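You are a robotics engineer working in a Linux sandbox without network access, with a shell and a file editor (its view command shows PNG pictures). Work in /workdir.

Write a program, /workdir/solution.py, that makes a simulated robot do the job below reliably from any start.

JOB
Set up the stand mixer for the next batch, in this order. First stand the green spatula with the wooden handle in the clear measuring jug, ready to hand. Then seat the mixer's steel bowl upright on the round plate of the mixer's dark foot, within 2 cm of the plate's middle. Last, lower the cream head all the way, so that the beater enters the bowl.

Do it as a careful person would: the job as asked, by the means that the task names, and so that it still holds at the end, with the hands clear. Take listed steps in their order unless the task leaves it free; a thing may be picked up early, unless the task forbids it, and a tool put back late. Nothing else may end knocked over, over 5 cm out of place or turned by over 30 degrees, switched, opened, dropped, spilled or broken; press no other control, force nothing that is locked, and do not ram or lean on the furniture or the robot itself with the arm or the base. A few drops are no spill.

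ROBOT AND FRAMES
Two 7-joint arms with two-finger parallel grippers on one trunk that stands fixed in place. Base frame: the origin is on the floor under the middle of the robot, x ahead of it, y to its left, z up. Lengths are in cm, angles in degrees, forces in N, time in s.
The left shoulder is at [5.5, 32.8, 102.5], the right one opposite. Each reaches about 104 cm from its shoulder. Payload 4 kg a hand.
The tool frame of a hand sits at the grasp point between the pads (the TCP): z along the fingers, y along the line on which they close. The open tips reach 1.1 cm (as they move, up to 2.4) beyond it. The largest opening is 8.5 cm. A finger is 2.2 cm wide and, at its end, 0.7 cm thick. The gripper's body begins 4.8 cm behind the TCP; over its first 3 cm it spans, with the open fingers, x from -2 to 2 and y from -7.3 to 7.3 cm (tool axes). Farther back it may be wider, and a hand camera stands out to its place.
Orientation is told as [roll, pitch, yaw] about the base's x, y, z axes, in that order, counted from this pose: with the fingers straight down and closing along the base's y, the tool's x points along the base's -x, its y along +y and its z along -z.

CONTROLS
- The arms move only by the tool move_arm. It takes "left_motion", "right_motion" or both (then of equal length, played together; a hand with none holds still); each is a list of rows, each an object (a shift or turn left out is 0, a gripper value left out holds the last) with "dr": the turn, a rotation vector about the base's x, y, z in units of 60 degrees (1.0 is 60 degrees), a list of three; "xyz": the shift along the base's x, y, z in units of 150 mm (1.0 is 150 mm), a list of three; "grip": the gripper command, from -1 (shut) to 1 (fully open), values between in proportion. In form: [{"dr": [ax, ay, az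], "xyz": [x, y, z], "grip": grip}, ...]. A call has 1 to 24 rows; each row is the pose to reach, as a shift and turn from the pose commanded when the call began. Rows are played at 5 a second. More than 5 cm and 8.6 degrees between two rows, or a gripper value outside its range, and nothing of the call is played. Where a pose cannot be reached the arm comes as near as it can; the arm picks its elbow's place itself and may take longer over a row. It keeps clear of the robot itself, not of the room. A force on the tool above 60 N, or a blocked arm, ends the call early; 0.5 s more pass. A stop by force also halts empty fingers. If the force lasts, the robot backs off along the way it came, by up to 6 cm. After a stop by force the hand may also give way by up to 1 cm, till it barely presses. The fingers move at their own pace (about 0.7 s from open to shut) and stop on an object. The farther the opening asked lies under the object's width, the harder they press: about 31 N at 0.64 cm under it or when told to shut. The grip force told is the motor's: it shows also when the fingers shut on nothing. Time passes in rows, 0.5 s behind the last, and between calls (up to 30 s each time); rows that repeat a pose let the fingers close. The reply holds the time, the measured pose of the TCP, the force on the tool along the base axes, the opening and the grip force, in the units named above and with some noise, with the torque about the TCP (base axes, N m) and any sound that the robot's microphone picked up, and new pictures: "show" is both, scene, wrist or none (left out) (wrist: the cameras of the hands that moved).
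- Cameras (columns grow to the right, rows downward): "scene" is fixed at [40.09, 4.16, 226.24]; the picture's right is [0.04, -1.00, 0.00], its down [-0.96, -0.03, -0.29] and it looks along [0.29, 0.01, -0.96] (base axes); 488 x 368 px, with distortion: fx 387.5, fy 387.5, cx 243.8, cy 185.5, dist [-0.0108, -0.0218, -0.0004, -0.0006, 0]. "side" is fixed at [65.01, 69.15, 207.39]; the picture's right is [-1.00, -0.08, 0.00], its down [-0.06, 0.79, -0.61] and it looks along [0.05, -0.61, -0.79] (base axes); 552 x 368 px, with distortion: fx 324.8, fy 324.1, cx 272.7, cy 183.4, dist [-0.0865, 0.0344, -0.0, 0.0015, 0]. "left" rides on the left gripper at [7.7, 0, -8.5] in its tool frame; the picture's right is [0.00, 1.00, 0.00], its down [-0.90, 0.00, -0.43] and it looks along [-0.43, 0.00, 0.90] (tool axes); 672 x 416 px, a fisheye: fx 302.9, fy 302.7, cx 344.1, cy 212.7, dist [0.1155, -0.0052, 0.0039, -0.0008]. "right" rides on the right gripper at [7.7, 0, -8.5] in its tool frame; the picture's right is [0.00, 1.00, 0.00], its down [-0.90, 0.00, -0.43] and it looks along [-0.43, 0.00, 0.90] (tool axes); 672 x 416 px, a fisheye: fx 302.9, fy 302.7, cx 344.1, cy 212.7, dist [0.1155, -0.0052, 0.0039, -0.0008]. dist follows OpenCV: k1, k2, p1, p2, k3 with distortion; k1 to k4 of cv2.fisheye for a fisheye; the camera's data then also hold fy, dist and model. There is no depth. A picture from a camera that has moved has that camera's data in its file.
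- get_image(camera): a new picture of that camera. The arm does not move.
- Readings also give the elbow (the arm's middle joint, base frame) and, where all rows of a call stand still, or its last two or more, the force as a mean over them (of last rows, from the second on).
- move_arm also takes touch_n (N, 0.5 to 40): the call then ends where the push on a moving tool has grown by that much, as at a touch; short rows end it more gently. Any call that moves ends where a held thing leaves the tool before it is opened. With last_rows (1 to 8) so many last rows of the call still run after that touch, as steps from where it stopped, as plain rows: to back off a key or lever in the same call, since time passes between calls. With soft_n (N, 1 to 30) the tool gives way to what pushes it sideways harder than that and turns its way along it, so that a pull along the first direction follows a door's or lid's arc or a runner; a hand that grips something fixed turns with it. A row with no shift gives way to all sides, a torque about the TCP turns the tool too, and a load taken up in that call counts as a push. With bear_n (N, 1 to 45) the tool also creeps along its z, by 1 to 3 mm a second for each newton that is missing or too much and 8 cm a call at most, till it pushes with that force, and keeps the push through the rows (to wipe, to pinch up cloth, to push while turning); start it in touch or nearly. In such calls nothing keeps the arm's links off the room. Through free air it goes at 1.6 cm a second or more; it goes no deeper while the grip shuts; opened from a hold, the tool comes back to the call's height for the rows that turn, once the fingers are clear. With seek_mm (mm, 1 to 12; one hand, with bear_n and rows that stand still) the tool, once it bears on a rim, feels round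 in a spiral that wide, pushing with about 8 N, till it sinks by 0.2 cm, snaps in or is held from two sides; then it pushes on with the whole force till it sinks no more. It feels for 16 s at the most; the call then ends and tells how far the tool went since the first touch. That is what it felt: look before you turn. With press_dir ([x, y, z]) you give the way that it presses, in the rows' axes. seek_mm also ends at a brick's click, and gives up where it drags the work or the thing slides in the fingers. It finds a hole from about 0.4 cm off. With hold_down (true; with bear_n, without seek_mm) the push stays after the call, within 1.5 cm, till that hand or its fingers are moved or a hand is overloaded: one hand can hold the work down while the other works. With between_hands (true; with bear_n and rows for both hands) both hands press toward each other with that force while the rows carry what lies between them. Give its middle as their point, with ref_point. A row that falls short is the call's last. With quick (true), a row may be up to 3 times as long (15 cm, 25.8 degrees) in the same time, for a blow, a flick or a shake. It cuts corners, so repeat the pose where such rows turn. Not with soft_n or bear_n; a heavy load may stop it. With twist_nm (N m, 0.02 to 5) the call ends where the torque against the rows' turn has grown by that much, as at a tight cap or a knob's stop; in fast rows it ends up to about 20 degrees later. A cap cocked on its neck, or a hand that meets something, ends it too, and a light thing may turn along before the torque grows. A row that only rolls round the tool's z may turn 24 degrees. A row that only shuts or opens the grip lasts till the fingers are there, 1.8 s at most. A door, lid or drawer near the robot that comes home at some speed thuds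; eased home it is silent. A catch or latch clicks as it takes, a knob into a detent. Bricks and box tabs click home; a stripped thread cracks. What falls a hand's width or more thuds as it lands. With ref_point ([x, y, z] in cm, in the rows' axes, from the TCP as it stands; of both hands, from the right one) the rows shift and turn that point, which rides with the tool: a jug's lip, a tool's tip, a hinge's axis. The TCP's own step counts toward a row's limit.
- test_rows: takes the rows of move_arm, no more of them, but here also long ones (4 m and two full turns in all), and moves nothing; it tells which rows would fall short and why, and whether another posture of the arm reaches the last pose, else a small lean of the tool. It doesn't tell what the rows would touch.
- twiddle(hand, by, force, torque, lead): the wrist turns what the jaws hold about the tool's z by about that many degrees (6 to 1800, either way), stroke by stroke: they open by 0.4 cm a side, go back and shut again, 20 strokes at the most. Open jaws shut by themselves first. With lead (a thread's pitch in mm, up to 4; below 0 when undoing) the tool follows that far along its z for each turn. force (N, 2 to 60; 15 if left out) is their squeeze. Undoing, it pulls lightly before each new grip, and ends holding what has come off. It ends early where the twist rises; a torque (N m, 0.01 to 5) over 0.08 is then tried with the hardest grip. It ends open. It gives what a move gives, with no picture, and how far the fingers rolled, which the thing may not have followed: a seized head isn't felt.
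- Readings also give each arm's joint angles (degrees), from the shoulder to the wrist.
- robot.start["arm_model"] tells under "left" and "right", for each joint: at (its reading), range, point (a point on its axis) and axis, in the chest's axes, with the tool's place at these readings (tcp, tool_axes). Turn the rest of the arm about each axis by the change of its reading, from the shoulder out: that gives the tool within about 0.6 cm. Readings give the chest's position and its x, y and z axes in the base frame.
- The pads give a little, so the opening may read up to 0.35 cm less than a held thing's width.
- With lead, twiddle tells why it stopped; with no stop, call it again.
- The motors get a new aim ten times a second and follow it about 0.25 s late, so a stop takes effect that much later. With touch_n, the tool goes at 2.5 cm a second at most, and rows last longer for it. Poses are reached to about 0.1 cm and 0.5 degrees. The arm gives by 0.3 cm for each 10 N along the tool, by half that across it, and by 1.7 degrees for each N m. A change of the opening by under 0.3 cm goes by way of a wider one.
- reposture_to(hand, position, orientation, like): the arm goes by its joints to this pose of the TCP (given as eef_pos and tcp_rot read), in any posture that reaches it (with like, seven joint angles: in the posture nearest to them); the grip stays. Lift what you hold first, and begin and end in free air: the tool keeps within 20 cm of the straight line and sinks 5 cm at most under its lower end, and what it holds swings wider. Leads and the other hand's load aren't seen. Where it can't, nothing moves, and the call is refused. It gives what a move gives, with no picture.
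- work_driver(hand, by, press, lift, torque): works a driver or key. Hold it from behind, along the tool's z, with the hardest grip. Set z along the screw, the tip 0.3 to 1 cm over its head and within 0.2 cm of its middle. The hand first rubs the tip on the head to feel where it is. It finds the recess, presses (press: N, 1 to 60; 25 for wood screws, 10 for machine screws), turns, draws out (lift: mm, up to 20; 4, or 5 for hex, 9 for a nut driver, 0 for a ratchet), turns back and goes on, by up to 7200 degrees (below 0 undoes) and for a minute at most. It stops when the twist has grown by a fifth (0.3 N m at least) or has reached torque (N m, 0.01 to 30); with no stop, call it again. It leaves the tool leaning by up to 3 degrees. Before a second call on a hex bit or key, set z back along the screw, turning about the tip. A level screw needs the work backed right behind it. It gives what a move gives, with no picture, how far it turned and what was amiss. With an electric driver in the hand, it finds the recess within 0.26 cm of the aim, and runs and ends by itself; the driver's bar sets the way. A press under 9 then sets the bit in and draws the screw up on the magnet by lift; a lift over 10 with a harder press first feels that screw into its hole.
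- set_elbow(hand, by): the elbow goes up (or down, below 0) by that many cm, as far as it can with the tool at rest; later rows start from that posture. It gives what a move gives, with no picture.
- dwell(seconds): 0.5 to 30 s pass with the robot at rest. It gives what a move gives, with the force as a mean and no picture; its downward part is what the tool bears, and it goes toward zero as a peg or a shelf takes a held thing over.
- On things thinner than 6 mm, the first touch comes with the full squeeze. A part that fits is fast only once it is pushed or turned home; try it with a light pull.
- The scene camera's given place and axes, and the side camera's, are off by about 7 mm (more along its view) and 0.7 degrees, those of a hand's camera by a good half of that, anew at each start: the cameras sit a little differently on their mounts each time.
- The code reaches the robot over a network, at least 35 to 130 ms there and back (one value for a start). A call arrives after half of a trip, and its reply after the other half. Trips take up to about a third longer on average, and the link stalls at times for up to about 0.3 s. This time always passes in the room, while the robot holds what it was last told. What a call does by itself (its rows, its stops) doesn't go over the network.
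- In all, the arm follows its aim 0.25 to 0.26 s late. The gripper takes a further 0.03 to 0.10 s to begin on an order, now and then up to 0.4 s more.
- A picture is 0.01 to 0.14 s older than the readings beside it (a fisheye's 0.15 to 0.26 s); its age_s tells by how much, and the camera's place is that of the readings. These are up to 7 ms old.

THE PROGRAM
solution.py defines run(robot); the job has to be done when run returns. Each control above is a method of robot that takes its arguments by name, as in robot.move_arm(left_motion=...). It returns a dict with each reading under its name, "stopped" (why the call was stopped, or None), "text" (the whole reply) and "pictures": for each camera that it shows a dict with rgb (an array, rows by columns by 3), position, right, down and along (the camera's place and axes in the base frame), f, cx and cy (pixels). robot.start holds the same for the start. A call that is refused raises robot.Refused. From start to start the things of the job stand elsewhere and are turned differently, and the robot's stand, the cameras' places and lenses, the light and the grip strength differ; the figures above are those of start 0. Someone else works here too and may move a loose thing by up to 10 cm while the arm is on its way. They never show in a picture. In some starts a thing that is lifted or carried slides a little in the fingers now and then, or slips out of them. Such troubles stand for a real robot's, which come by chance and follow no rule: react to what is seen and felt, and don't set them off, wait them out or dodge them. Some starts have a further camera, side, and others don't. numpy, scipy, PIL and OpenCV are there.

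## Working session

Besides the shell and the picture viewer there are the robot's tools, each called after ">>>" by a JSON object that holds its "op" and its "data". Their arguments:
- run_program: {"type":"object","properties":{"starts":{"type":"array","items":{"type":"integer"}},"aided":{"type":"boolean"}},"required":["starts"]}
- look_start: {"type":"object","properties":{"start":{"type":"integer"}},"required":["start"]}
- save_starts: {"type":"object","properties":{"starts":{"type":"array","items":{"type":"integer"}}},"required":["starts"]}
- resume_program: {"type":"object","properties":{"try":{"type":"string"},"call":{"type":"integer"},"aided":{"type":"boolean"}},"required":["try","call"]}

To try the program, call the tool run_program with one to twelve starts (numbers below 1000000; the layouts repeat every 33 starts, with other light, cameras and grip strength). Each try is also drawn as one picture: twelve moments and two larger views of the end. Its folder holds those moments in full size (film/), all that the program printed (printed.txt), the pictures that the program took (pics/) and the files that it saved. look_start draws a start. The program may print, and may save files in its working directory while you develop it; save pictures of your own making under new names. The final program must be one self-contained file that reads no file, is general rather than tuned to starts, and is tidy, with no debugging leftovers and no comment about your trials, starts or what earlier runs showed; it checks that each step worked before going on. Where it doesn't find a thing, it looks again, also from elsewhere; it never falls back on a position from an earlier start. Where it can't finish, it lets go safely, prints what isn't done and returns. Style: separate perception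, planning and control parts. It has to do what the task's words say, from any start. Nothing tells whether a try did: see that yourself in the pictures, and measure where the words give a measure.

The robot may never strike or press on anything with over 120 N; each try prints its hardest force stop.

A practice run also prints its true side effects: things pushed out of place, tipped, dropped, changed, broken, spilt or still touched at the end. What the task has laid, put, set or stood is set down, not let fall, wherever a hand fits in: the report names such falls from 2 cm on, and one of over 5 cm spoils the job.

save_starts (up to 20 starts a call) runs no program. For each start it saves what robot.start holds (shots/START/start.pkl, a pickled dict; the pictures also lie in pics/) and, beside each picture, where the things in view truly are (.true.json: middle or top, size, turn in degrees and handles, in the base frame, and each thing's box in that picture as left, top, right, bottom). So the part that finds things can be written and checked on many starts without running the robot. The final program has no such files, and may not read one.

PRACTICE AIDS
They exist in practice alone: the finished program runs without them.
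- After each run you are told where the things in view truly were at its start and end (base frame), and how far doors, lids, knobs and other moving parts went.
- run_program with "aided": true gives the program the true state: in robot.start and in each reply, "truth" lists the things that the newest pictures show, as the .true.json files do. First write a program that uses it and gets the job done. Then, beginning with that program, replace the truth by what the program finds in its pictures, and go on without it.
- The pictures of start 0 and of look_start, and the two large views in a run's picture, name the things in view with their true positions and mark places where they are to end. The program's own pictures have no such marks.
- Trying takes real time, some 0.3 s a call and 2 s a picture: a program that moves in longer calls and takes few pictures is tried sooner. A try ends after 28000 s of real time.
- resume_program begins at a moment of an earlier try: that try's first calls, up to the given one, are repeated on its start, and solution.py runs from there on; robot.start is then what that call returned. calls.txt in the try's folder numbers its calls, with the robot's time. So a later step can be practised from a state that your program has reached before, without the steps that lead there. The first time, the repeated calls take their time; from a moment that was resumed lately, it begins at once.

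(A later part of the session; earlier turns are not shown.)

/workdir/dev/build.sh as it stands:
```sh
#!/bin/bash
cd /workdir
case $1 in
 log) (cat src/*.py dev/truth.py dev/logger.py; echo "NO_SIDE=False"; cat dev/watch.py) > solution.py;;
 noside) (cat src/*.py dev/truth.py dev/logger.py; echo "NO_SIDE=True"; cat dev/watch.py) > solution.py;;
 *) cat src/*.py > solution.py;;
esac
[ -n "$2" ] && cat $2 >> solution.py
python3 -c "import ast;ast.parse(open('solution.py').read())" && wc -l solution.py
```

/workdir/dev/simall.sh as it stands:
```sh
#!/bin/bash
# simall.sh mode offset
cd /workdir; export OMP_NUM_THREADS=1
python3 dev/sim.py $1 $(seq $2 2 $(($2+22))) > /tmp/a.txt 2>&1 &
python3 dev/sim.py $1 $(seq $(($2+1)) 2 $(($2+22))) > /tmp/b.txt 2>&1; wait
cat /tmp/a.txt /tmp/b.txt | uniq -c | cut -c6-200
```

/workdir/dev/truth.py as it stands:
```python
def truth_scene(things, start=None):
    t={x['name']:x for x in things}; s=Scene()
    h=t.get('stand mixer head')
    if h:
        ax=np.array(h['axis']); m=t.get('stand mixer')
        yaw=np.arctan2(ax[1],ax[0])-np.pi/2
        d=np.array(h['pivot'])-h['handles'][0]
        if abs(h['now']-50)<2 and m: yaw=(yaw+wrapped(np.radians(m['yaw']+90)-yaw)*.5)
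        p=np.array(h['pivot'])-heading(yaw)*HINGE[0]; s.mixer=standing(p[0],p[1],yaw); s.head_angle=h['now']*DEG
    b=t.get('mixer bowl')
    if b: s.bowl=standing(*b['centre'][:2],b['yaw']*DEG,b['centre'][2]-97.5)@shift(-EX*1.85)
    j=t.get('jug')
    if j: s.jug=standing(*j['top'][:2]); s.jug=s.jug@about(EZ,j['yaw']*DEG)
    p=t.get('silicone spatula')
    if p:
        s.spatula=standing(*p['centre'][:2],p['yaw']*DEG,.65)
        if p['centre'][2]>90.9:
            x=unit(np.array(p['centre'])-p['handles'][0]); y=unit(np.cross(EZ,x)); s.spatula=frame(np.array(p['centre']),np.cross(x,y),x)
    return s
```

```bash
cd /workdir; cat src/40_kinematics.py src/50_motion.py; cat dev/watch.py dev/logger.py
```

```text
# ======================================================================================
# Planning: the arms and the room
# ======================================================================================

OPEN = 8.5
WRIST = vec(0, 0, -31)
LENS = vec(7.7, 0, -8.5)
LENS_TILT = 25.5 * DEG


def finger_reach(opening):
    """How far the fingertips stand out beyond the TCP."""
    return 2.4 - 1.3 * (opening / OPEN) ** 2


def hand_balls(opening):
    """Balls (x, y, z, radius) that cover the pads, and the rest of the hand, in the tool frame."""
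    half, tip = opening / 2, finger_reach(opening)
    pads = [(x, side * (half + 0.35), tip - back, 0.6)
            for side in (-1, 1) for x in (-0.6, 0.6) for back in (0.55, 2.0, 3.2)]
    body = [(0, 0, -8.8, 2.8), (0, 0, -12, 4.2), (0, 0, -16.5, 4.2), (0, 0, -21, 4.2), (0, 0, -26, 4.8),
            (-4.2, 0, -10.5, 3.1), (8, 0, -10, 2.4), (5.3, 0, -11.5, 1.7)]
    for side in (-1, 1):
        body += [(0, side * (half + 1.3), tip - 5.0, 1.6), (0, side * (half / 2 + 3.4), -6.9, 1.9),
                 (0, side * 4.9, -9.8, 2.1), (5.6, side * 2.6, -16, 2.8)]
    return np.array(pads), np.array(body)


class Arm:
    """The kinematics of one arm, for many postures at a time."""

    LINK_RADII = np.array([5.5, 5.5, 5.5, 6.5, 5.5, 5.0, 4.5, 5.5])

    def __init__(self, start, hand):
        model = start["arm_model"][hand]
        chest, axes = np.array(start["chest position"]), np.array(start["chest axes"])
        self.hand = hand
        self.reading = np.radians(model["at"])
        self.low, self.high = np.radians(model["range"]).T.copy()
        self.low[3] = 12 * DEG      # a straight elbow leaves nothing for corrections
        self.points = chest + np.array(model["point"]) @ axes
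        self.axes = unit(np.array(model["axis"]) @ axes)
        self.cross = np.array([np.cross(np.eye(3), axis) for axis in self.axes])
        tool_axes = np.array(model["tool_axes"]) @ axes
        self.tool = frame(chest + np.array(model["tcp"]) @ axes, tool_axes[2], tool_axes[0])
        self.shoulder = self.points[1] * [1, 1, 0] + EZ * chest[2]

    def forward(self, q):
        """Tool poses, and a point on each joint's axis with that axis."""
        turn, move = np.tile(np.eye(3), (len(q), 1, 1)), np.zeros((len(q), 3))
        points, axes = np.empty((2, len(q), 7, 3))
        for i, cross in enumerate(self.cross):
            angle = (q[:, i] - self.reading[i])[:, None, None]
            points[:, i], axes[:, i] = turn @ self.points[i] + move, turn @ self.axes[i]
            turn = turn @ (np.eye(3) + np.sin(angle) * cross + (1 - np.cos(angle)) * (cross @ cross))
            move = points[:, i] - turn @ self.points[i]
        chain = shift(move)
        chain[:, :3, :3] = turn
        return chain @ self.tool, points, axes

    def solve(self, q, goal, rounds):
        """Least-motion steps toward the goal, as the robot's controller takes them.

        Returns the postures and whether each has arrived."""
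        for done in range(rounds + 1):
            tool, points, axes = self.forward(q)
            move, rotvec = difference(tool, goal)
            error = np.concatenate([move / 100, rotvec * 0.3], 1)
            if done == rounds:
                return q, norm(error) < 1.5e-3
            columns = np.concatenate([np.cross(axes, origin(tool)[:, None] - points) / 100, axes * 0.3], 2)
            gram = np.swapaxes(columns, 1, 2) @ columns + 5e-5 * np.eye(6)
            step = (columns @ np.linalg.solve(gram, error[..., None]))[..., 0]
            step /= np.maximum(1, 2 * np.abs(step).max(1, keepdims=True))
            q = np.clip(q + step, self.low + 4 * DEG, self.high - 4 * DEG)

    @cached_property
    def samples(self):
        """Random postures with the elbow up and the hand in front, and their tool poses."""
        q = np.random.default_rng(0).uniform(self.low + 10 * DEG, self.high - 10 * DEG, (120000, 7))
        q = q[(np.abs(q[:, 0]) < 140 * DEG) & (np.abs(q[:, 1]) < 80 * DEG)]
        tool, points, _ = self.forward(q)
        usual = ((points[:, 3, 2] > self.shoulder[2] + 10) & (points[:, 5, 2] > WORKTOP + 12)
                 & (points[:, 5, 0] > -10) & (tool[:, 2, 2] < 0.4))
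        return q[usual], tool[usual]

    def seeds(self, goals, count):
        """For each goal, the sampled postures whose tool poses are nearest to it."""
        def key(tool):
            return np.c_[carry(tool, WRIST) / 25, tool[:, :3, 2], tool[:, :3, 0] / 2]
        q, tool = self.samples
        return q[cKDTree(key(tool)).query(key(goals), count)[1]]

    def reaches(self, tool):
        return np.abs(norm(carry(tool, WRIST) - self.shoulder) - 50) < 23

    def slack(self, q):
        return np.minimum(q - self.low, self.high - q).min(-1)

    def links(self, points):
        """Centres of balls along the upper arm and the forearm."""
        part = np.array([0.25, 0.5, 0.75, 1.0])[:, None]
        return np.concatenate([points[:, a, None] * (1 - part) + points[:, b, None] * part
                               for a, b in ((1, 3), (3, 5))], 1)

    def balls(self, q, opening):
        """Balls (x, y, z, radius) that cover the whole arm in one posture."""
        tool, points, _ = self.forward(q[None])
        hand = np.vstack(hand_balls(opening))
        centres = np.vstack([self.shoulder, self.links(points)[0], carry(tool[0], hand[:, :3])])
        return np.c_[centres, np.r_[6.5, self.LINK_RADII, hand[:, 3]]]


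def box(pose, low, high, rounding=0.0):
    """The distance function of a box between two corners in a pose's frame."""
    low, high = np.array(low, float), np.array(high, float)
    back, half = shift(-(low + high) / 2) @ inv(pose), (high - low) / 2 - rounding

    def distance(points):
        out = np.abs(points @ back[:3, :3].T + back[:3, 3]) - half
        x, y, z = out[..., 0], out[..., 1], out[..., 2]
        outside = np.sqrt(np.maximum(x, 0) ** 2 + np.maximum(y, 0) ** 2 + np.maximum(z, 0) ** 2)
        return outside + np.minimum(np.maximum(np.maximum(x, y), z), 0) - rounding
    return distance


def shell(pose, profile):
    """The distance function of a round wall whose profile is a line of (radius, height) points."""
    back, profile = inv(pose), np.array(profile, float)

    def distance(points):
        local = points @ back[:3, :3].T + back[:3, 3]
        r, z = np.hypot(local[..., 0], local[..., 1]), local[..., 2]
        gaps = []
        for (r0, z0), (dr, dz) in zip(profile, np.diff(profile, axis=0)):
            t = np.clip(((r - r0) * dr + (z - z0) * dz) / (dr * dr + dz * dz), 0, 1)
            gaps.append(np.hypot(r - r0 - t * dr, z - z0 - t * dz))
        return np.minimum.reduce(gaps)
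    return distance


def cluster(balls):
    """The distance function of a set of balls."""
    centres, radii = balls[:, :3], balls[:, 3]

    def distance(points):
        square = (points ** 2).sum(-1)[..., None] - 2 * points @ centres.T + (centres ** 2).sum(-1)
        return (np.sqrt(np.maximum(square, 0)) - radii).min(-1)
    return distance


def placed(pose, balls):
    centres = carry(pose, balls[:, :3])
    return np.concatenate([centres, np.broadcast_to(balls[:, 3:], centres[..., :1].shape)], -1)


SPATULA_BALLS = np.array([(x, 0, 0, 1.0) for x in np.arange(-12.4, 4, 2.0)]
                         + [(x, y, 0, 1.0) for x in (5, 7.5, 10, 12.4) for y in (-1.8, 1.8)])
BOWL_BALLS = np.array([(0, 0, 8.6, 8.6)] + [(*point, 0.8) for point in circle(9.3, 14.3, 16)[:-1]]
                      + [(12, y, z, 1.7) for y in (-2.5, 2.5) for z in (8, 11.5)])


def obstacles(scene, shoulders):
    """(name, distance function) for all that the arms have to keep clear of, each other aside."""
    found = [("worktop", lambda points: points[..., 2] - WORKTOP),
             ("mast", box(np.eye(4), (-32, -8, 80), (-2, 8, 150))),
             ("mast", box(np.eye(4), (-32, -12, 145), (6, 12, 185)))]
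    extents = []
    if scene.mixer is not None:
        head = head_pose(scene.mixer, scene.head_angle)
        found += [("foot", box(scene.mixer, (-10.5, -12.3, -2), (24, 12.3, 4), 1)),
                  ("column", box(scene.mixer, (12.4, -5.6, 0), (22.5, 5.6, 23), 1)),
                  ("head", box(head, (-27.6, -6.3, 0), (2.7, 6.3, 11.9), 1.2)),
                  ("dial", box(head, (-8, -9, 3), (-2, -5, 8.5))),
                  ("hub", box(head, (-25, -4.5, -2.5), (-16, 4.5, 2), 2)),
                  ("beater", box(head, (-21, -5.8, -14), (-20, 5.8, -5.6), 0.5)),
                  ("beater", box(head, (-21, -2.5, -16.6), (-20, 2.5, 0), 0.5)),
                  ("bar", box(head, (-30.8, -4.1, 5), (-27, 4.1, 6.2), 0.5))]
        extents.append(placed(scene.mixer, np.array([(0, 0, 0, 11), (12, 0, 0, 11), (24.5, 0, 0, 6)])))
    if scene.bowl is not None:
        found += [("bowl", shell(scene.bowl, [(0, 0.5), (4.5, 0.5), (9, 5.5), (BOWL_RADIUS, BOWL_HEIGHT)])),
                  ("bowl handle", box(scene.bowl, (9.5, -1.5, 6), (13.9, 1.5, 13.5), 0.5))]
        extents.append(placed(scene.bowl, np.array([(0, 0, 0, 10.0)])))
    if scene.jug is not None:
        # The clear handle hardly shows, so it is taken to be all round the jug.
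        found += [("jug", shell(scene.jug, [(0, 0), (4.6, 0), (JUG_RADIUS + 0.3, JUG_HEIGHT)])),
                  ("jug handle", shell(scene.jug, [(10.4, 2.5), (10.4, 12.5), (9, 13.6), (6, 13.6)]))]
        extents.append(placed(scene.jug, np.array([(0, 0, 0, 6.0)])))
    elif scene.edge is not None:
        found.append(("unseen", box(scene.edge, (0, -300, -9), (300, 300, JUG_HEIGHT + 1))))
    if scene.spatula is not None:
        found += [("spatula", box(scene.spatula, (-SPATULA_HALF, -1, -0.7), (3.5, 1, 0.7))),
                  ("spatula", box(scene.spatula, (3.5, -2.7, -0.7), (SPATULA_HALF, 2.7, 0.7)))]
        extents.append(placed(scene.spatula, SPATULA_BALLS))
    if scene.bag is not None:
        found += [("bag", box(scene.bag, (-8, -14, 0), (8, 14, 31))),
                  ("bag", box(scene.bag, (-9, -7, 28), (9, 7, 42)))]
        extents.append(placed(scene.bag, np.array([(0, 0, 0, 6.0)])))
    if scene.mixer is None or scene.edge is None:
        found.append(("unseen", lambda points: 52 - apart(points[..., None, :], shoulders).min(-1)))
    else:
        # Only the stretch of worktop that the things and the robot span is known to be free.
        local = placed(inv(scene.edge), np.vstack(extents))
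        sides = carry(inv(scene.edge), shoulders)[:, 1]
        depth = max((local[:, 0] + local[:, 3]).max() + 2, 50)
        left = max((local[:, 1] + local[:, 3]).max() + 20, sides.max() + 36)
        right = min((local[:, 1] - local[:, 3]).min() - 20, sides.min() - 36)
        found += [("beyond", box(scene.edge, (depth, -300, -99), (300, 300, 300))),
                  ("beyond", box(scene.edge, (-18, left, -99), (300, 300, 300))),
                  ("beyond", box(scene.edge, (-18, -300, -99), (300, right, 300)))]
    return found


@dataclass
class Space:
    """The surroundings of one arm during a move, with the state of its hand."""
    arm: Arm
    solids: list
    opening: float = OPEN
    load: np.ndarray = None     # balls in the tool frame; one set, or one for each candidate
    touching: tuple = ()        # names of solids that the pads and the load may come up to

    PAD_GAP, HAND_GAP, LINK_GAP = 0.1, 0.6, 2.0

    def hand_gaps(self, tool, pick=slice(None)):
        """For each tool pose, the free room at the pads, around the load and around the hand."""
        pads, body = hand_balls(self.opening)
        load = pads[:1] if self.load is None else self.load if self.load.ndim == 2 else self.load[pick]
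        centres = np.concatenate([carry(tool, balls[..., :3]) for balls in (pads, load, body)], 1)
        first, second = len(pads), len(pads) + load.shape[-2]
        room = np.full(centres.shape[:2], 50.0)
        for name, distance in self.solids:
            part = slice(second if name in self.touching else 0, None)
            room[:, part] = np.minimum(room[:, part], distance(centres[:, part]))
        return np.c_[(room[:, :first] - pads[:, 3]).min(1) - self.PAD_GAP,
                     (room[:, first:second] - load[..., 3]).min(1) - self.PAD_GAP,
                     (room[:, second:] - body[:, 3]).min(1) - self.HAND_GAP]

    def link_gap(self, points):
        """For each posture, the free room around the arm, which also stays over small clutter."""
        links = self.arm.links(points)
        room = np.minimum.reduce([links[..., 2] - WORKTOP] + [distance(links) for _, distance in self.solids])
        return np.minimum((room - Arm.LINK_RADII).min(1) - self.LINK_GAP,
                          links[:, 2:, 2].min(1) - (WORKTOP + 13))

    def gap(self, q):
        """For each posture, the least free room of the hand, its load and the arm."""
        tool, points, _ = self.arm.forward(q)
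        carried = carry(tool, (hand_balls(self.opening)[1] if self.load is None else self.load)[:, :3])
        own = norm(carried[:, :, None] - self.arm.links(points)[:, None, :5]).min((1, 2)) - 10
        return np.minimum.reduce([self.hand_gaps(tool).min(1), self.link_gap(points), own])


# ======================================================================================
# Planning: postures and routes
# ======================================================================================

@dataclass
class Leg:
    """A straight move of the tool, with one goal for each candidate."""
    name: str
    goal: np.ndarray
    space: Space
    steps: int = 1


@dataclass
class Plan:
    """The chosen candidate: its tool poses by name, and the postures that the arm passes."""
    cost: float
    poses: dict
    postures: np.ndarray
    opening: float

    def stretch(self, first, last):
        names = list(self.poses)
        return [self.poses[name] for name in names[names.index(first):names.index(last) + 1]]


def shortfall(value, wanted):
    return np.maximum(1 - value / wanted, 0) ** 2


def stations(legs, pick):
    """The tool poses along the legs for some of the candidates, each with its space."""
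    for before, leg in zip(legs[:1] + legs, legs):
        for step in range(1, leg.steps + 1):
            yield between(before.goal[pick], leg.goal[pick], step / leg.steps), leg.space


def crowding(legs, pick):
    """The cost of the hand's nearness to things along the legs; infinite where it would touch."""
    least = np.full((len(pick), 3), 50.0)
    for tool, space in stations(legs, pick):
        free = least.min(1) > 0
        if free.any():
            least[free] = np.minimum(least[free], space.hand_gaps(tool[free], pick[free]))
    return np.where(least.min(1) > 0, shortfall(least, np.array([1.0, 1.5, 3.0])) @ [3, 3, 4], np.inf)


def rehearse(q, legs, pick):
    """Follow the legs from the given postures as the arm would: the costs, and the postures passed."""
    arm = legs[0].space.arm
    strain, passed = np.zeros(len(q)), [q]
    for tool, space in stations(legs, pick):
        q, arrived = arm.solve(q, tool, 3)
        points, jerk = arm.forward(q)[1], np.abs(q - passed[-1]).max(1)
        gap = space.link_gap(points)
        here = (4 * shortfall(arm.slack(q), 25 * DEG) + 3 * shortfall(np.abs(q[:, 5]), 25 * DEG)
                + 4 * shortfall(gap, 5) + 3 * shortfall(points[:, 3, 2] - arm.shoulder[2], 25)
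                + 2 * shortfall(norm(points[:, 3, :2]), 24) + (jerk / (20 * DEG)) ** 2)
        strain = np.maximum(strain, np.where(arrived & (gap > 0) & (jerk < 35 * DEG), here, np.inf))
        passed.append(q)
    return strain, np.stack(passed[1:], 1)


def best_plan(posture, legs, dislike, stay, dead_ends):
    """The best candidate and a posture to begin it in (with `stay`, the present one), or None."""
    arm, best = legs[0].space.arm, None
    if stay:
        here = np.repeat(arm.forward(posture[None])[0], len(dislike), 0)
        dislike = dislike + 5 * norm(difference(here, legs[0].goal)[1])
        legs = [Leg("here", here, Space(arm, [])), replace(legs[0], steps=4)] + legs[1:]
    usable = np.logical_and.reduce([arm.reaches(leg.goal) for leg in legs] + [np.isfinite(dislike)])
    order = np.flatnonzero(usable)
    order = order[np.argsort(dislike[order], kind="stable")]
    for first in range(0, len(order), 150):
        pick = order[first:first + 150]
        if best and (dislike[pick[0]] + 0.5 + first / 600 > best.cost):
            break
        cost = dislike[pick] + crowding(legs, pick)
        good = np.argsort(cost)[:60]
        good = good[cost[good] < (best.cost if best else np.inf)]
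        if not len(good):
            continue
        q = np.tile(posture, (len(good), 1, 1))
        if not stay:
            q = np.concatenate([q, arm.seeds(legs[0].goal[pick[good]], max(9, 200 // len(good)))], 1)
        good = np.repeat(good, q.shape[1])
        q, arrived = arm.solve(q.reshape(-1, 7), legs[0].goal[pick[good]], 14)
        if not arrived.any():
            continue
        q, pick, cost = q[arrived], pick[good[arrived]], cost[good[arrived]]
        strain, passed = rehearse(q, legs, pick)
        cost = cost + strain + 0.25 * norm(q - posture)
        for dead_end in () if stay else dead_ends:
            cost += 8 * shortfall(norm(q - dead_end), 1.5)
        top = cost.argmin()
        if cost[top] < (best.cost if best else np.inf):
            poses = {leg.name: leg.goal[pick[top]] for leg in legs[stay:]}
            best = Plan(cost[top], poses, passed[top], legs[int(stay)].space.opening)
    return best


def plan_route(space, start, goal, risk=None):
    """Postures that lead through free air from start to goal, or None.

    With `risk`, a function of the load's place, routes along which that is low are preferred."""
    arm, rng = space.arm, np.random.default_rng(0)
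    ends = np.array([start, goal])
    end_gaps, end_tools = space.gap(ends), arm.forward(ends)[0]
    drawn = np.array([carry(end_tools, -EZ * 12), origin(end_tools) + EZ * 12]).reshape(-1, 3)
    escapes = np.tile(end_tools, (2, 1, 1))
    escapes[:, :3, 3] = drawn
    spread = rng.uniform(0.1, 0.9, (700, 1)) * rng.normal(size=(700, 7))
    nodes = np.vstack([arm.solve(np.tile(ends, (2, 1)), escapes, 8)[0],
                       start + (goal - start) * rng.uniform(-0.3, 1.3, (700, 1)).clip(0, 1) + spread])
    nodes = nodes[arm.slack(nodes) > 3 * DEG]
    nodes = np.vstack([ends, nodes[space.gap(nodes) > 3][:260]])

    def toll(a, b):
        """The cost of going straight from one posture to another; infinite where it isn't free."""
        q = np.linspace(a, b, int(np.abs(b - a).max() / (2.5 * DEG)) + 2)
        tool = arm.forward(q)[0]
        travel = norm(origin(tool)[:, None] - origin(end_tools)) + 10 * norm(q[:, None] - ends)
        wanted, gap = (end_gaps - 0.4 + 0.15 * travel).min(1), space.gap(q)
        if (gap < np.minimum(wanted, 1.5)).any():
            return np.inf
        danger = risk(carry(tool, space.load[:, :3].mean(0))).mean() if risk else 0
        return norm(b - a) * (1 + danger) + np.maximum(np.minimum(wanted, 4) - gap, 0).max() + 0.2

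    # Stretches are checked only when the cheapest route takes them; unchecked ones grow dearer with time.
    tolls, known = norm(nodes[:, None] - nodes) + 0.2, np.zeros((len(nodes), len(nodes)), bool)
    for attempt in range(800):
        lengths, before = dijkstra(np.where(known, tolls, tolls * (1 + attempt / 80)), indices=0,
                                   return_predecessors=True)
        if np.isinf(lengths[1]):
            break
        route = [1]
        while route[0]:
            route.insert(0, before[route[0]])
        fresh = [pair for pair in zip(route, route[1:]) if not known[pair]]
        if not fresh:
            return nodes[route]
        for a, b in fresh:
            tolls[a, b] = tolls[b, a] = toll(nodes[a], nodes[b])
            known[a, b] = known[b, a] = True
    return None

# ---------------- dev: log what the real Eyes see (and, in aided runs, their error)
def _err(e,n):
    if not LOG.truth: return ''
    sc=truth_scene(list(LOG.truth.values())); a,b=getattr(e.scene(),n,None),getattr(sc,n,None)
    if a is None or b is None: return ''
    d=origin(a)-origin(b)
    if n=='bowl': d=carry(a,vec(1.85,0,7.5))-carry(b,vec(1.85,0,7.5))
    ang=abs(wrapped(yaw_of(a)-yaw_of(b)))/DEG if n!='jug' and abs(a[2,0])<.8 else 0
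    return f'err {d} {ang:.1f}deg'+(' <<<<<<' if norm(d)>1.2 or ang>12 else '')
def _watch(meth):
    f=getattr(Eyes,meth)
    def g(self,*a):
        views=next(x for x in a if isinstance(x,list)); name=a[0] if isinstance(a[0],str) else {'see_bowl_handle':'bowl','map_room':'bag','spot_jug':'jug'}.get(meth,'')
        LOG.note(meth+' '+name,views,args=[x for x in a if x is not views],belief=(self.belief.poses,self.belief.covariance,self.belief.head_angle),edge=self.edge)
        old=self.belief.poses.get(name); self.last=0; t=time.process_time()
        r=f(self,*a); new=self.belief.poses.get(name); out=''
        if new is not None: out=f'{origin(new)} yaw {yaw_of(new)/DEG:.0f} tilt {np.arccos(min(abs(new[2,2]),1))/DEG:.0f}'
        if old is not None and new is not None and norm(origin(new)-origin(old))>1: out+=f' shifted {origin(new)-origin(old)}'
        if meth=='see_head': out=f'{self.belief.head_angle/DEG:.1f}'
        if meth=='jug_places': out=str(np.array(r)[:,:2]).replace('\n','')
        print(f'  {meth} {name} v{views[0].number}+{len(views)} {r if isinstance(r,(bool,np.bool_)) else ""} s{self.last:.2f} {time.process_time()-t:.1f}s {out} {_err(self,name) if name else ""}')
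        return r
    setattr(Eyes,meth,g)
for _m in ('find','track','map_room','jug_places','see_bowl_handle','in_hand','see_head','stays','spot_jug'): _watch(_m)
_follow,_accept=Eyes.follow,Eyes.accept
def _f(self,*a): r=_follow(self,*a); self.last=r[1]; return r
def _a(self,n,f,s): self.last=s; return _accept(self,n,f,s)
Eyes.follow,Eyes.accept=_f,_a
import os as _os
if NO_SIDE:
    _init=Rig.__init__
    def _i(self,robot): _init(self,robot); self.fixed_cameras=['scene']
    Rig.__init__=_i

# ---------------- dev: logging
import pickle, time
np.set_printoptions(precision=2,suppress=True,linewidth=160)
import builtins
_detail=open('detail.txt','w')
def print(*a,**k):
    builtins.print(*a,**k,file=_detail,flush=True)
    t=' '.join(map(str,a))
    if not t.startswith((' ','==','edge')) or 'MOVED' in t or 'SOUND' in t or ('stopped' in t and 'as was asked' not in t) or t.startswith('== end'): builtins.print(t[:220])
class Log:
    def __init__(s): s.views=[]; s.notes=[]; s.truth={}
    def note(s,what,views,**kw): s.notes.append((what,[v.number for v in views],dict(s.truth),kw))
    def save(s): pickle.dump((s.views,s.notes),open('log.pkl','wb'))
LOG=Log()
_view=Rig.view
def view(self,camera,picture):
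    v=_view(self,camera,picture); v.number=len(LOG.views)
    own=[h.opening for h in self.hands if h.name==camera]
    d={k:x for k,x in picture.items() if k!='rgb'}; d['png']=cv2.imencode('.png',np.asarray(picture['rgb']))[1].tobytes()
    LOG.views.append(dict(camera=camera,picture=d,balls=np.vstack([h.balls for h in self.hands if h.name!=camera]),own=own,truth=dict(LOG.truth),tools={h.name:h.tool for h in self.hands},q={h.name:h.posture for h in self.hands},clock=self.robot.clock))
    return v
Rig.view=view
class Spy:
    def __init__(s,robot): s.r=robot; s.start=robot.start; s.Refused=robot.Refused; s.n=0; s.take(robot.start); s.clock=0
    def take(s,r):
        t=r.get('truth')
        if isinstance(t,dict): t=t.get('things',t)
        for x in t or []: LOG.truth[x['name']]=x
        s.clock=r.get('clock',getattr(s,'clock',0))
    def __getattr__(s,k):
        def f(**kw):
            s.n+=1
            try: r=getattr(s.r,k)(**kw)
            except s.Refused as e: print(f'   [{s.n}] refused {k}',str(e)[:150]); raise
            s.take(r)
            if r.get('stopped'): print(f'   [{s.n}] {k} stopped:',r['stopped'][:200])
            if 'icrophone' in r.get('text','') or 'sound' in r.get('text',''): print(f'   [{s.n}] SOUND',[l for l in r['text'].split('\n') if 'icrophone' in l or 'sound' in l])
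            return r
        return f
def timed(name):
    f=getattr(Job,name)
    def g(self,*a,**k):
        print(f'== {name} call {self.rig.robot.n} t={self.rig.robot.clock:.0f} cpu={time.process_time():.0f}'); return f(self,*a,**k)
    g.__name__=name; setattr(Job,name,g)
for n in ('survey','stand_spatula','seat_bowl','lower_head'): timed(n)
_run=run
def run(robot):
    if hasattr(Eyes,'truth'): Eyes.truth=LOG.truth
    spy=Spy(robot)
    try: _run(spy)
    finally: LOG.save(); print(f'== end call {spy.n} t={spy.clock:.0f} cpu={time.process_time():.0f} pictures {len(LOG.views)}')
```

```bash
cd /workdir; dev/build.sh log; timeout 560 dev/simall.sh x 0
```

```text
2270 solution.py
 1 # seed 0 None None #  hops 56 16s
 1 # seed 2 None None #  hops 68 16s
 1 # seed 4 None None #  hops 49 11s
 1 # seed 6 None None #  hops 52 9s
 1 # seed 8 None None #  hops 69 12s
 1 # seed 10 None None #  hops 45 13s
 1 # seed 12 None None #  hops 63 10s
 1 # seed 14 None None Trouble: the spatula can't be stood in the jug with this grip.
 1 #  hops 56 13s
 1 # seed 16 None None #  hops 54 11s
 1 # seed 18 None None #  hops 73 14s
 1 # seed 20 None None #  hops 60 9s
 1 # seed 22 None None #   go failed left ['lower_spatula', 'watch_jug', 'peer'] plan 11.2 Trouble: the left arm can't get to where it is needed.
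 1 #   go failed left ['lower_spatula', 'watch_jug', 'peer'] plan 13.0 Trouble: the left arm can't get to where it is needed.
 1 #  hops 55 25s
 1 # seed 1 None None #  hops 49 13s
 1 # seed 3 None None #  hops 50 12s
 1 # seed 5 None None #  hops 53 10s
 1 # seed 7 None None #  hops 54 11s
 1 # seed 9 None None #  hops 58 13s
 1 # seed 11 None None #  hops 71 14s
 1 # seed 13 None None #  hops 57 10s
 1 # seed 15 None None #  hops 56 11s
 1 # seed 17 None None #  hops 50 11s
 1 # seed 19 None None #  hops 54 10s
 1 # seed 21 None None #  hops 55 10s
```

>>> {"op": "run_program", "data": {"starts": [13,14,15,16,17,19,20,21,22,33,36,51], "aided": true}}

```text
start 13: the program ran to its end; ended at 248 s after 173 calls; force stops 0; side effects: none; picture: runs/019_start13/film.png
truly, at the start (base frame, cm): silicone spatula middle [57.1, 2.7, 90.6], turned -96.0 degrees; jug top [78.6, -24.4, 90.4], turned 160.0 degrees; mixer bowl middle [71.5, 32.8, 97.5], turned 0.0 degrees; stand mixer middle [84.7, 5.0, 101.2], turned -90.0 degrees; stand mixer head middle [94.3, 5.0, 126.2], turned to 50.0 degrees (shut 0.0, open 50.0); measuring jug middle [77.2, -23.9, 97.2], turned 160.0 degrees
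truly, at the end (base frame, cm): silicone spatula middle [83.4, -25.7, 102.6], turned 169.0 degrees; jug top [78.5, -24.3, 90.4], turned 160.0 degrees; mixer bowl middle [78.1, 4.3, 101.6], turned -65.0 degrees; stand mixer middle [84.7, 5.0, 101.2], turned -90.0 degrees; stand mixer head middle [85.8, 5.0, 118.6], turned to -0.0 degrees (shut 0.0, open 50.0)
truly, parts that move: stand mixer head turns from 0 (shut) to 50 (open) degrees: 50 at the start, -0 to 50 on the way, -0 at the end; stand mixer beater turns from 0 (shut) to 180 (open) degrees: 0 at the start, 0 to 0 on the way, 0 at the end; stand mixer speed dial turns from 0 (shut) to 120 (open) degrees: 0 at the start, 0 to 0 on the way, 0 at the end; right dry goods cupboard sliding door slides from 0 (shut) to 440 (open) mm: 0 at the start, 0 to 0 on the way, 0 at the end; dial turns from 0 (shut) to 355 (open) degrees: 0 at the start, 0 to 0 on the way, 0 at the end
Done: the spatula stands in the jug, the bowl is on the plate and the head is down.
== end call 173 t=248 cpu=55 pictures 88

start 14: the program ran to its end; ended at 382 s after 242 calls; force stops 0; side effects: none; picture: runs/019_start14/film.png
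truly, at the start (base frame, cm): silicone spatula middle [57.8, -1.0, 90.6], turned 95.0 degrees; jug top [61.4, -29.1, 90.4], turned -97.0 degrees; mixer bowl middle [88.3, 33.7, 97.5], turned 0.0 degrees; stand mixer middle [84.7, 5.0, 101.2], turned -90.0 degrees; stand mixer head middle [94.3, 5.0, 126.2], turned to 50.0 degrees (shut 0.0, open 50.0); measuring jug middle [61.2, -30.6, 97.2], turned -97.0 degrees
truly, at the end (base frame, cm): silicone spatula middle [65.3, -31.2, 102.8], turned 148.0 degrees; jug top [61.4, -29.1, 90.4], turned -97.0 degrees; mixer bowl middle [78.2, 4.3, 101.6], turned -64.0 degrees; stand mixer middle [84.7, 5.0, 101.2], turned -90.0 degrees; stand mixer head middle [85.8, 5.0, 118.6], turned to -0.0 degrees (shut 0.0, open 50.0); measuring jug middle [61.2, -30.5, 97.2], turned -97.0 degrees
truly, parts that move: stand mixer head turns from 0 (shut) to 50 (open) degrees: 50 at the start, -0 to 50 on the way, -0 at the end; dial turns from 0 (shut) to 355 (open) degrees: 0 at the start, 0 to 0 on the way, 0 at the end; stand mixer beater turns from 0 (shut) to 180 (open) degrees: 0 at the start, 0 to 0 on the way, 0 at the end; stand mixer speed dial turns from 0 (shut) to 120 (open) degrees: 0 at the start, 0 to 0 on the way, 0 at the end; right dry goods cupboard sliding door slides from 0 (shut) to 440 (open) mm: 0 at the start, 0 to 0 on the way, 0 at the end
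Trouble: the spatula can't be stood in the jug with this grip.
Trouble: the spatula can't be stood in the jug with this grip.
Trouble: the spatula can't be stood in the jug with this grip.
Done: the spatula stands in the jug, the bowl is on the plate and the head is down.
== end call 242 t=382 cpu=79 pictures 108

start 15: the program ran to its end; ended at 258 s after 171 calls; force stops 0; side effects: none; picture: runs/019_start15/film.png
truly, at the start (base frame, cm): silicone spatula middle [57.6, -34.1, 90.6], turned 133.0 degrees; jug top [90.4, -34.6, 90.4], turned 76.0 degrees; mixer bowl middle [67.8, 26.8, 97.5], turned 0.0 degrees; stand mixer middle [79.7, 0.0, 101.2], turned -90.0 degrees; stand mixer head middle [89.3, 0.0, 126.2], turned to 50.0 degrees (shut 0.0, open 50.0); dial middle [64.7, 61.0, 94.8], turned to 0.0 degrees (shut 0.0, open 355.0); kitchen timer middle [64.7, 61.0, 91.7], turned -90.0 degrees
truly, at the end (base frame, cm): silicone spatula middle [94.2, -36.9, 102.7], turned 148.0 degrees; jug top [90.4, -34.6, 90.4], turned 76.0 degrees; mixer bowl middle [73.4, -0.8, 101.6], turned -55.0 degrees; stand mixer middle [79.7, 0.0, 101.2], turned -90.0 degrees; stand mixer head middle [80.8, 0.0, 118.6], turned to -0.0 degrees (shut 0.0, open 50.0)
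truly, parts that move: stand mixer head turns from 0 (shut) to 50 (open) degrees: 50 at the start, -0 to 50 on the way, -0 at the end; dial turns from 0 (shut) to 355 (open) degrees: 0 at the start, 0 to 0 on the way, 0 at the end; stand mixer beater turns from 0 (shut) to 180 (open) degrees: 0 at the start, 0 to 0 on the way, 0 at the end; stand mixer speed dial turns from 0 (shut) to 120 (open) degrees: 0 at the start, 0 to 0 on the way, 0 at the end; top grey unit drawer slides from 0 (shut) to 475 (open) mm: 0 at the start, 0 to 0 on the way, 0 at the end
Done: the spatula stands in the jug, the bowl is on the plate and the head is down.
== end call 171 t=258 cpu=52 pictures 84

start 16: the program ran to its end; ended at 299 s after 188 calls; force stops 0; side effects: none; picture: runs/019_start16/film.png
truly, at the start (base frame, cm): silicone spatula middle [52.8, -15.9, 90.6], turned 82.0 degrees; jug top [72.4, -38.0, 90.4], turned -97.0 degrees; mixer bowl middle [75.3, 25.4, 97.5], turned 0.0 degrees; stand mixer middle [79.7, -5.0, 101.2], turned -90.0 degrees; stand mixer head middle [89.3, -5.0, 126.2], turned to 50.0 degrees (shut 0.0, open 50.0); measuring jug middle [72.2, -39.5, 97.2], turned -97.0 degrees; dial middle [64.7, 56.0, 94.8], turned to 0.0 degrees (shut 0.0, open 355.0); kitchen timer middle [64.7, 56.0, 91.7], turned -90.0 degrees
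truly, at the end (base frame, cm): silicone spatula middle [74.9, -41.6, 102.7], turned 125.0 degrees; jug top [72.4, -38.0, 90.4], turned -97.0 degrees; mixer bowl middle [73.2, -5.9, 101.6], turned -63.0 degrees; stand mixer middle [79.7, -5.0, 101.2], turned -90.0 degrees; stand mixer head middle [80.8, -5.0, 118.6], turned to -0.0 degrees (shut 0.0, open 50.0)
truly, parts that move: stand mixer head turns from 0 (shut) to 50 (open) degrees: 50 at the start, -0 to 50 on the way, -0 at the end; dial turns from 0 (shut) to 355 (open) degrees: 0 at the start, 0 to 0 on the way, 0 at the end; stand mixer beater turns from 0 (shut) to 180 (open) degrees: 0 at the start, 0 to 0 on the way, 0 at the end; right dry goods cupboard sliding door slides from 0 (shut) to 440 (open) mm: 0 at the start, 0 to 0 on the way, 0 at the end; stand mixer speed dial turns from 0 (shut) to 120 (open) degrees: 0 at the start, 0 to 0 on the way, 0 at the end
Trouble: the spatula is no longer where it was.
Done: the spatula stands in the jug, the bowl is on the plate and the head is down.
== end call 188 t=299 cpu=66 pictures 91

start 17: the program ran to its end; ended at 258 s after 168 calls; force stops 0; side effects: none; picture: runs/019_start17/film.png
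truly, at the start (base frame, cm): silicone spatula middle [62.9, -33.1, 90.6], turned -30.0 degrees; jug top [86.5, -30.0, 90.4], turned 12.0 degrees; mixer bowl middle [75.8, 28.6, 97.5], turned 0.0 degrees; stand mixer middle [85.1, -6.3, 101.2], turned -86.0 degrees; stand mixer head middle [94.7, -5.6, 126.2], turned to 49.9 degrees (shut 0.0, open 50.0)
truly, at the end (base frame, cm): silicone spatula middle [90.5, -28.2, 102.8], turned -160.0 degrees; jug top [86.4, -30.0, 90.4], turned 12.0 degrees; mixer bowl middle [79.0, -7.5, 101.6], turned -45.0 degrees; stand mixer middle [85.1, -6.3, 101.2], turned -86.0 degrees; stand mixer head middle [86.2, -6.2, 118.6], turned to -0.0 degrees (shut 0.0, open 50.0)
truly, parts that move: stand mixer head turns from 0 (shut) to 50 (open) degrees: 49.9 at the start, -0 to 50 on the way, -0 at the end; stand mixer beater turns from 0 (shut) to 180 (open) degrees: 0 at the start, 0 to 0 on the way, 0 at the end; stand mixer speed dial turns from 0 (shut) to 120 (open) degrees: 0 at the start, 0 to 0 on the way, 0 at the end; right dry goods cupboard sliding door slides from 0 (shut) to 440 (open) mm: 0 at the start, 0 to 0 on the way, 0 at the end; dial turns from 0 (shut) to 355 (open) degrees: 0 at the start, 0 to 0 on the way, 0 at the end
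Done: the spatula stands in the jug, the bowl is on the plate and the head is down.
== end call 168 t=257 cpu=52 pictures 84

start 19: the program ran to its end; ended at 357 s after 242 calls; force stops 0; side effects: none; picture: runs/019_start19/film.png
truly, at the start (base frame, cm): silicone spatula middle [68.9, -32.7, 90.6], turned 94.0 degrees; jug top [83.4, -31.0, 90.4], turned -12.0 degrees; mixer bowl middle [70.9, 26.4, 97.5], turned 0.0 degrees; stand mixer middle [84.7, 0.0, 101.2], turned -90.0 degrees; stand mixer head middle [94.3, 0.0, 126.2], turned to 50.0 degrees (shut 0.0, open 50.0)
truly, at the end (base frame, cm): silicone spatula middle [86.2, -34.4, 102.7], turned 127.0 degrees; jug top [83.4, -31.0, 90.4], turned -12.0 degrees; mixer bowl middle [78.2, -0.8, 101.6], turned -69.0 degrees; stand mixer middle [84.7, 0.0, 101.2], turned -90.0 degrees; stand mixer head middle [85.8, 0.0, 118.6], turned to -0.0 degrees (shut 0.0, open 50.0)
truly, parts that move: stand mixer head turns from 0 (shut) to 50 (open) degrees: 50 at the start, -0 to 50 on the way, -0 at the end; dial turns from 0 (shut) to 355 (open) degrees: 0 at the start, 0 to 0 on the way, 0 at the end; stand mixer beater turns from 0 (shut) to 180 (open) degrees: 0 at the start, 0 to 0 on the way, 0 at the end; stand mixer speed dial turns from 0 (shut) to 120 (open) degrees: 0 at the start, 0 to 0 on the way, 0 at the end; top grey unit drawer slides from 0 (shut) to 475 (open) mm: 0 at the start, 0 to 0 on the way, 0 at the end; second grey unit drawer slides from 0 (shut) to 475 (open) mm: 0 at the start, 0 to 0 on the way, 0 at the end
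   [55] move_arm stopped: stopped in row 12 (right hand): the held thing left the tool; the commanded pose is now the measured one
Trouble: the right arm stopped: stopped in row 12 (right hand): the held thing left the tool; the commanded pose is now the measured one.
   [90] move_arm stopped: stopped in row 12 (right hand): the held thing left the tool; the commanded pose is now the measured one
Trouble: the right arm stopped: stopped in row 12 (right hand): the held thing left the tool; the commanded pose is now the measured one.
Done: the spatula stands in the jug, the bowl is on the plate and the head is down.
== end call 242 t=356 cpu=73 pictures 111

start 20: the program ran to its end; ended at 312 s after 211 calls; force stops 0; side effects: none; picture: runs/019_start20/film.png
truly, at the start (base frame, cm): silicone spatula middle [56.3, -40.8, 90.6], turned -110.0 degrees; jug top [87.9, -31.3, 90.4], turned -168.0 degrees; mixer bowl middle [58.4, 23.2, 97.5], turned 0.0 degrees; stand mixer middle [86.5, 6.8, 101.2], turned -173.0 degrees; stand mixer head middle [87.6, -2.7, 126.2], turned to 49.9 degrees (shut 0.0, open 50.0); dial middle [64.7, 56.0, 94.8], turned to 0.0 degrees (shut 0.0, open 355.0); kitchen timer middle [64.7, 56.0, 91.7], turned -90.0 degrees
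truly, at the end (base frame, cm): silicone spatula middle [91.3, -28.4, 102.6], turned -140.0 degrees; jug top [87.9, -31.3, 90.4], turned -168.0 degrees; mixer bowl middle [87.0, 13.7, 101.6], turned 16.0 degrees; stand mixer middle [86.5, 6.8, 101.2], turned -173.0 degrees; stand mixer head middle [86.6, 5.7, 118.6], turned to -0.0 degrees (shut 0.0, open 50.0)
truly, parts that move: stand mixer head turns from 0 (shut) to 50 (open) degrees: 49.9 at the start, -0 to 49.9 on the way, -0 at the end; dial turns from 0 (shut) to 355 (open) degrees: 0 at the start, 0 to 0 on the way, 0 at the end; stand mixer beater turns from 0 (shut) to 180 (open) degrees: 0 at the start, 0 to 0 on the way, 0 at the end; stand mixer speed dial turns from 0 (shut) to 120 (open) degrees: 0 at the start, 0 to 0 on the way, 0 at the end; right dry goods cupboard sliding door slides from 0 (shut) to 440 (open) mm: 0 at the start, 0 to 0 on the way, 0 at the end
Trouble: the bowl can't be brought to the plate with this grip.
Done: the spatula stands in the jug, the bowl is on the plate and the head is down.
== end call 211 t=312 cpu=64 pictures 100

start 21: the program ran to its end; ended at 288 s after 199 calls; force stops 0; side effects: none; picture: runs/019_start21/film.png
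truly, at the start (base frame, cm): silicone spatula middle [61.0, -15.0, 90.6], turned -99.0 degrees; jug top [91.3, -22.0, 90.4], turned -12.0 degrees; mixer bowl middle [65.6, 41.2, 97.5], turned 0.0 degrees; stand mixer middle [84.7, 0.0, 101.2], turned -90.0 degrees; stand mixer head middle [94.3, 0.0, 126.2], turned to 50.0 degrees (shut 0.0, open 50.0)
truly, at the end (base frame, cm): silicone spatula middle [94.3, -19.0, 102.7], turned -137.0 degrees; jug top [91.1, -22.0, 90.4], turned -12.0 degrees; mixer bowl middle [78.4, -0.9, 101.6], turned -64.0 degrees; stand mixer middle [84.7, 0.0, 101.2], turned -90.0 degrees; stand mixer head middle [85.8, 0.0, 118.6], turned to -0.0 degrees (shut 0.0, open 50.0)
truly, parts that move: stand mixer head turns from 0 (shut) to 50 (open) degrees: 50 at the start, -0 to 50 on the way, -0 at the end; stand mixer beater turns from 0 (shut) to 180 (open) degrees: 0 at the start, 0 to 0 on the way, 0 at the end; stand mixer speed dial turns from 0 (shut) to 120 (open) degrees: 0 at the start, 0 to 0 on the way, 0 at the end; right dry goods cupboard sliding door slides from 0 (shut) to 440 (open) mm: 0 at the start, 0 to 0 on the way, 0 at the end; dial turns from 0 (shut) to 355 (open) degrees: 0 at the start, 0 to 0 on the way, 0 at the end
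   [54] move_arm stopped: stopped in row 7 (right hand): the held thing left the tool; the commanded pose is now the measured one
Trouble: the right arm stopped: stopped in row 7 (right hand): the held thing left the tool; the commanded pose is now the measured one.
Done: the spatula stands in the jug, the bowl is on the plate and the head is down.
== end call 199 t=288 cpu=60 pictures 96

start 22: the program ran to its end; ended at 269 s after 171 calls; force stops 0; side effects: none; picture: runs/019_start22/film.png
truly, at the start (base frame, cm): silicone spatula middle [48.7, -20.5, 90.6], turned -96.0 degrees; jug top [70.3, -34.2, 90.4], turned 25.0 degrees; mixer bowl middle [70.2, 24.0, 97.5], turned 0.0 degrees; stand mixer middle [76.3, -1.1, 101.2], turned -91.0 degrees; stand mixer head middle [85.8, -1.3, 126.2], turned to 49.5 degrees (shut 0.0, open 50.0); measuring jug middle [71.6, -33.6, 97.2], turned 25.0 degrees; dial middle [59.7, 61.0, 94.8], turned to 0.0 degrees (shut 0.0, open 355.0); kitchen timer middle [59.7, 61.0, 91.7], turned -90.0 degrees
truly, at the end (base frame, cm): silicone spatula middle [72.7, -30.6, 102.7], turned -122.0 degrees; jug top [70.3, -34.2, 90.4], turned 25.0 degrees; mixer bowl middle [69.2, -2.0, 101.6], turned -73.0 degrees; stand mixer middle [76.3, -1.1, 101.2], turned -91.0 degrees; stand mixer head middle [77.4, -1.2, 118.6], turned to -0.0 degrees (shut 0.0, open 50.0)
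truly, parts that move: stand mixer head turns from 0 (shut) to 50 (open) degrees: 49.5 at the start, -0 to 49.8 on the way, -0 at the end; dial turns from 0 (shut) to 355 (open) degrees: 0 at the start, 0 to 0 on the way, 0 at the end; stand mixer beater turns from 0 (shut) to 180 (open) degrees: 0 at the start, 0 to 0 on the way, 0 at the end; stand mixer speed dial turns from 0 (shut) to 120 (open) degrees: 0 at the start, 0 to 0 on the way, 0 at the end; right dry goods cupboard sliding door slides from 0 (shut) to 440 (open) mm: 0 at the start, 0 to 0 on the way, 0 at the end
Trouble: the left arm can't get to where it is needed.
Trouble: the left arm can't get to where it is needed.
Done: the spatula stands in the jug, the bowl is on the plate and the head is down.
== end call 171 t=268 cpu=69 pictures 84

start 33: the program ran to its end; ended at 244 s after 163 calls; force stops 0; side effects: none; picture: runs/019_start33/film.png
truly, at the start (base frame, cm): silicone spatula middle [59.8, -18.5, 90.6], turned 102.0 degrees; jug top [79.9, -25.9, 90.4], turned 155.0 degrees; mixer bowl middle [83.3, 34.3, 97.5], turned 0.0 degrees; stand mixer middle [84.7, 5.0, 101.2], turned -90.0 degrees; stand mixer head middle [94.3, 5.0, 126.2], turned to 50.0 degrees (shut 0.0, open 50.0)
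truly, at the end (base frame, cm): silicone spatula middle [83.1, -29.3, 102.7], turned 133.0 degrees; jug top [79.9, -25.9, 90.4], turned 155.0 degrees; mixer bowl middle [78.1, 4.3, 101.6], turned -56.0 degrees; stand mixer middle [84.7, 5.0, 101.2], turned -90.0 degrees; stand mixer head middle [85.8, 5.0, 118.6], turned to -0.0 degrees (shut 0.0, open 50.0)
truly, parts that move: stand mixer head turns from 0 (shut) to 50 (open) degrees: 50 at the start, -0 to 50 on the way, -0 at the end; stand mixer beater turns from 0 (shut) to 180 (open) degrees: 0 at the start, 0 to 0 on the way, 0 at the end; stand mixer speed dial turns from 0 (shut) to 120 (open) degrees: 0 at the start, 0 to 0 on the way, 0 at the end; right dry goods cupboard sliding door slides from 0 (shut) to 440 (open) mm: 0 at the start, 0 to 0 on the way, 0 at the end; dial turns from 0 (shut) to 355 (open) degrees: 0 at the start, 0 to 0 on the way, 0 at the end
Done: the spatula stands in the jug, the bowl is on the plate and the head is down.
== end call 163 t=244 cpu=55 pictures 84

start 36: the program ran to its end; ended at 286 s after 195 calls; force stops 0; side effects: none; picture: runs/019_start36/film.png
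truly, at the start (base frame, cm): silicone spatula middle [48.7, -13.8, 90.6], turned -65.0 degrees; jug top [76.8, -30.8, 90.4], turned 149.0 degrees; mixer bowl middle [81.3, 30.7, 97.5], turned 0.0 degrees; stand mixer middle [82.2, 2.9, 101.2], turned -85.0 degrees; stand mixer head middle [91.8, 3.8, 126.2], turned to 49.9 degrees (shut 0.0, open 50.0); measuring jug middle [75.6, -30.0, 97.2], turned 149.0 degrees; dial middle [64.7, 61.0, 94.8], turned to 0.0 degrees (shut 0.0, open 355.0); kitchen timer middle [64.7, 61.0, 91.7], turned -90.0 degrees
truly, at the end (base frame, cm): silicone spatula middle [74.8, -35.1, 103.2], turned 60.0 degrees; jug top [76.7, -30.8, 90.4], turned 149.0 degrees; mixer bowl middle [76.1, 1.8, 101.6], turned -38.0 degrees; stand mixer middle [82.2, 2.9, 101.2], turned -85.0 degrees; stand mixer head middle [83.3, 3.0, 118.6], turned to -0.0 degrees (shut 0.0, open 50.0)
truly, parts that move: stand mixer head turns from 0 (shut) to 50 (open) degrees: 49.9 at the start, -0 to 49.9 on the way, -0 at the end; dial turns from 0 (shut) to 355 (open) degrees: 0 at the start, 0 to 0 on the way, 0 at the end; stand mixer beater turns from 0 (shut) to 180 (open) degrees: 0 at the start, 0 to 0 on the way, 0 at the end; stand mixer speed dial turns from 0 (shut) to 120 (open) degrees: 0 at the start, 0 to 0 on the way, 0 at the end; right dry goods cupboard sliding door slides from 0 (shut) to 440 (open) mm: 0 at the start, 0 to 0 on the way, 0 at the end
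Trouble: the bowl can't be brought to the plate with this grip.
Done: the spatula stands in the jug, the bowl is on the plate and the head is down.
== end call 195 t=286 cpu=67 pictures 96

start 51: the program ran to its end; ended at 293 s after 188 calls; force stops 0; side effects: none; picture: runs/019_start51/film.png
truly, at the start (base frame, cm): silicone spatula middle [56.9, -9.7, 90.6], turned 87.0 degrees; jug top [94.5, -25.7, 90.4], turned -26.0 degrees; mixer bowl middle [67.6, 26.6, 97.5], turned 0.0 degrees; stand mixer middle [84.7, 0.0, 101.2], turned -90.0 degrees; stand mixer head middle [94.3, 0.0, 126.2], turned to 50.0 degrees (shut 0.0, open 50.0)
truly, at the end (base frame, cm): silicone spatula middle [98.8, -26.2, 102.7], turned 176.0 degrees; jug top [94.4, -25.7, 90.4], turned -26.0 degrees; mixer bowl middle [78.2, -0.6, 101.6], turned -64.0 degrees; stand mixer middle [84.7, 0.0, 101.2], turned -90.0 degrees; stand mixer head middle [85.8, 0.0, 118.6], turned to -0.0 degrees (shut 0.0, open 50.0)
truly, parts that move: stand mixer head turns from 0 (shut) to 50 (open) degrees: 50 at the start, -0 to 50 on the way, -0 at the end; dial turns from 0 (shut) to 355 (open) degrees: 0 at the start, 0 to 0 on the way, 0 at the end; stand mixer beater turns from 0 (shut) to 180 (open) degrees: 0 at the start, 0 to 0 on the way, 0 at the end; stand mixer speed dial turns from 0 (shut) to 120 (open) degrees: 0 at the start, 0 to 0 on the way, 0 at the end; right dry goods cupboard sliding door slides from 0 (shut) to 440 (open) mm: 0 at the start, 0 to 0 on the way, 0 at the end
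Done: the spatula stands in the jug, the bowl is on the plate and the head is down.
== end call 188 t=292 cpu=53 pictures 84
```

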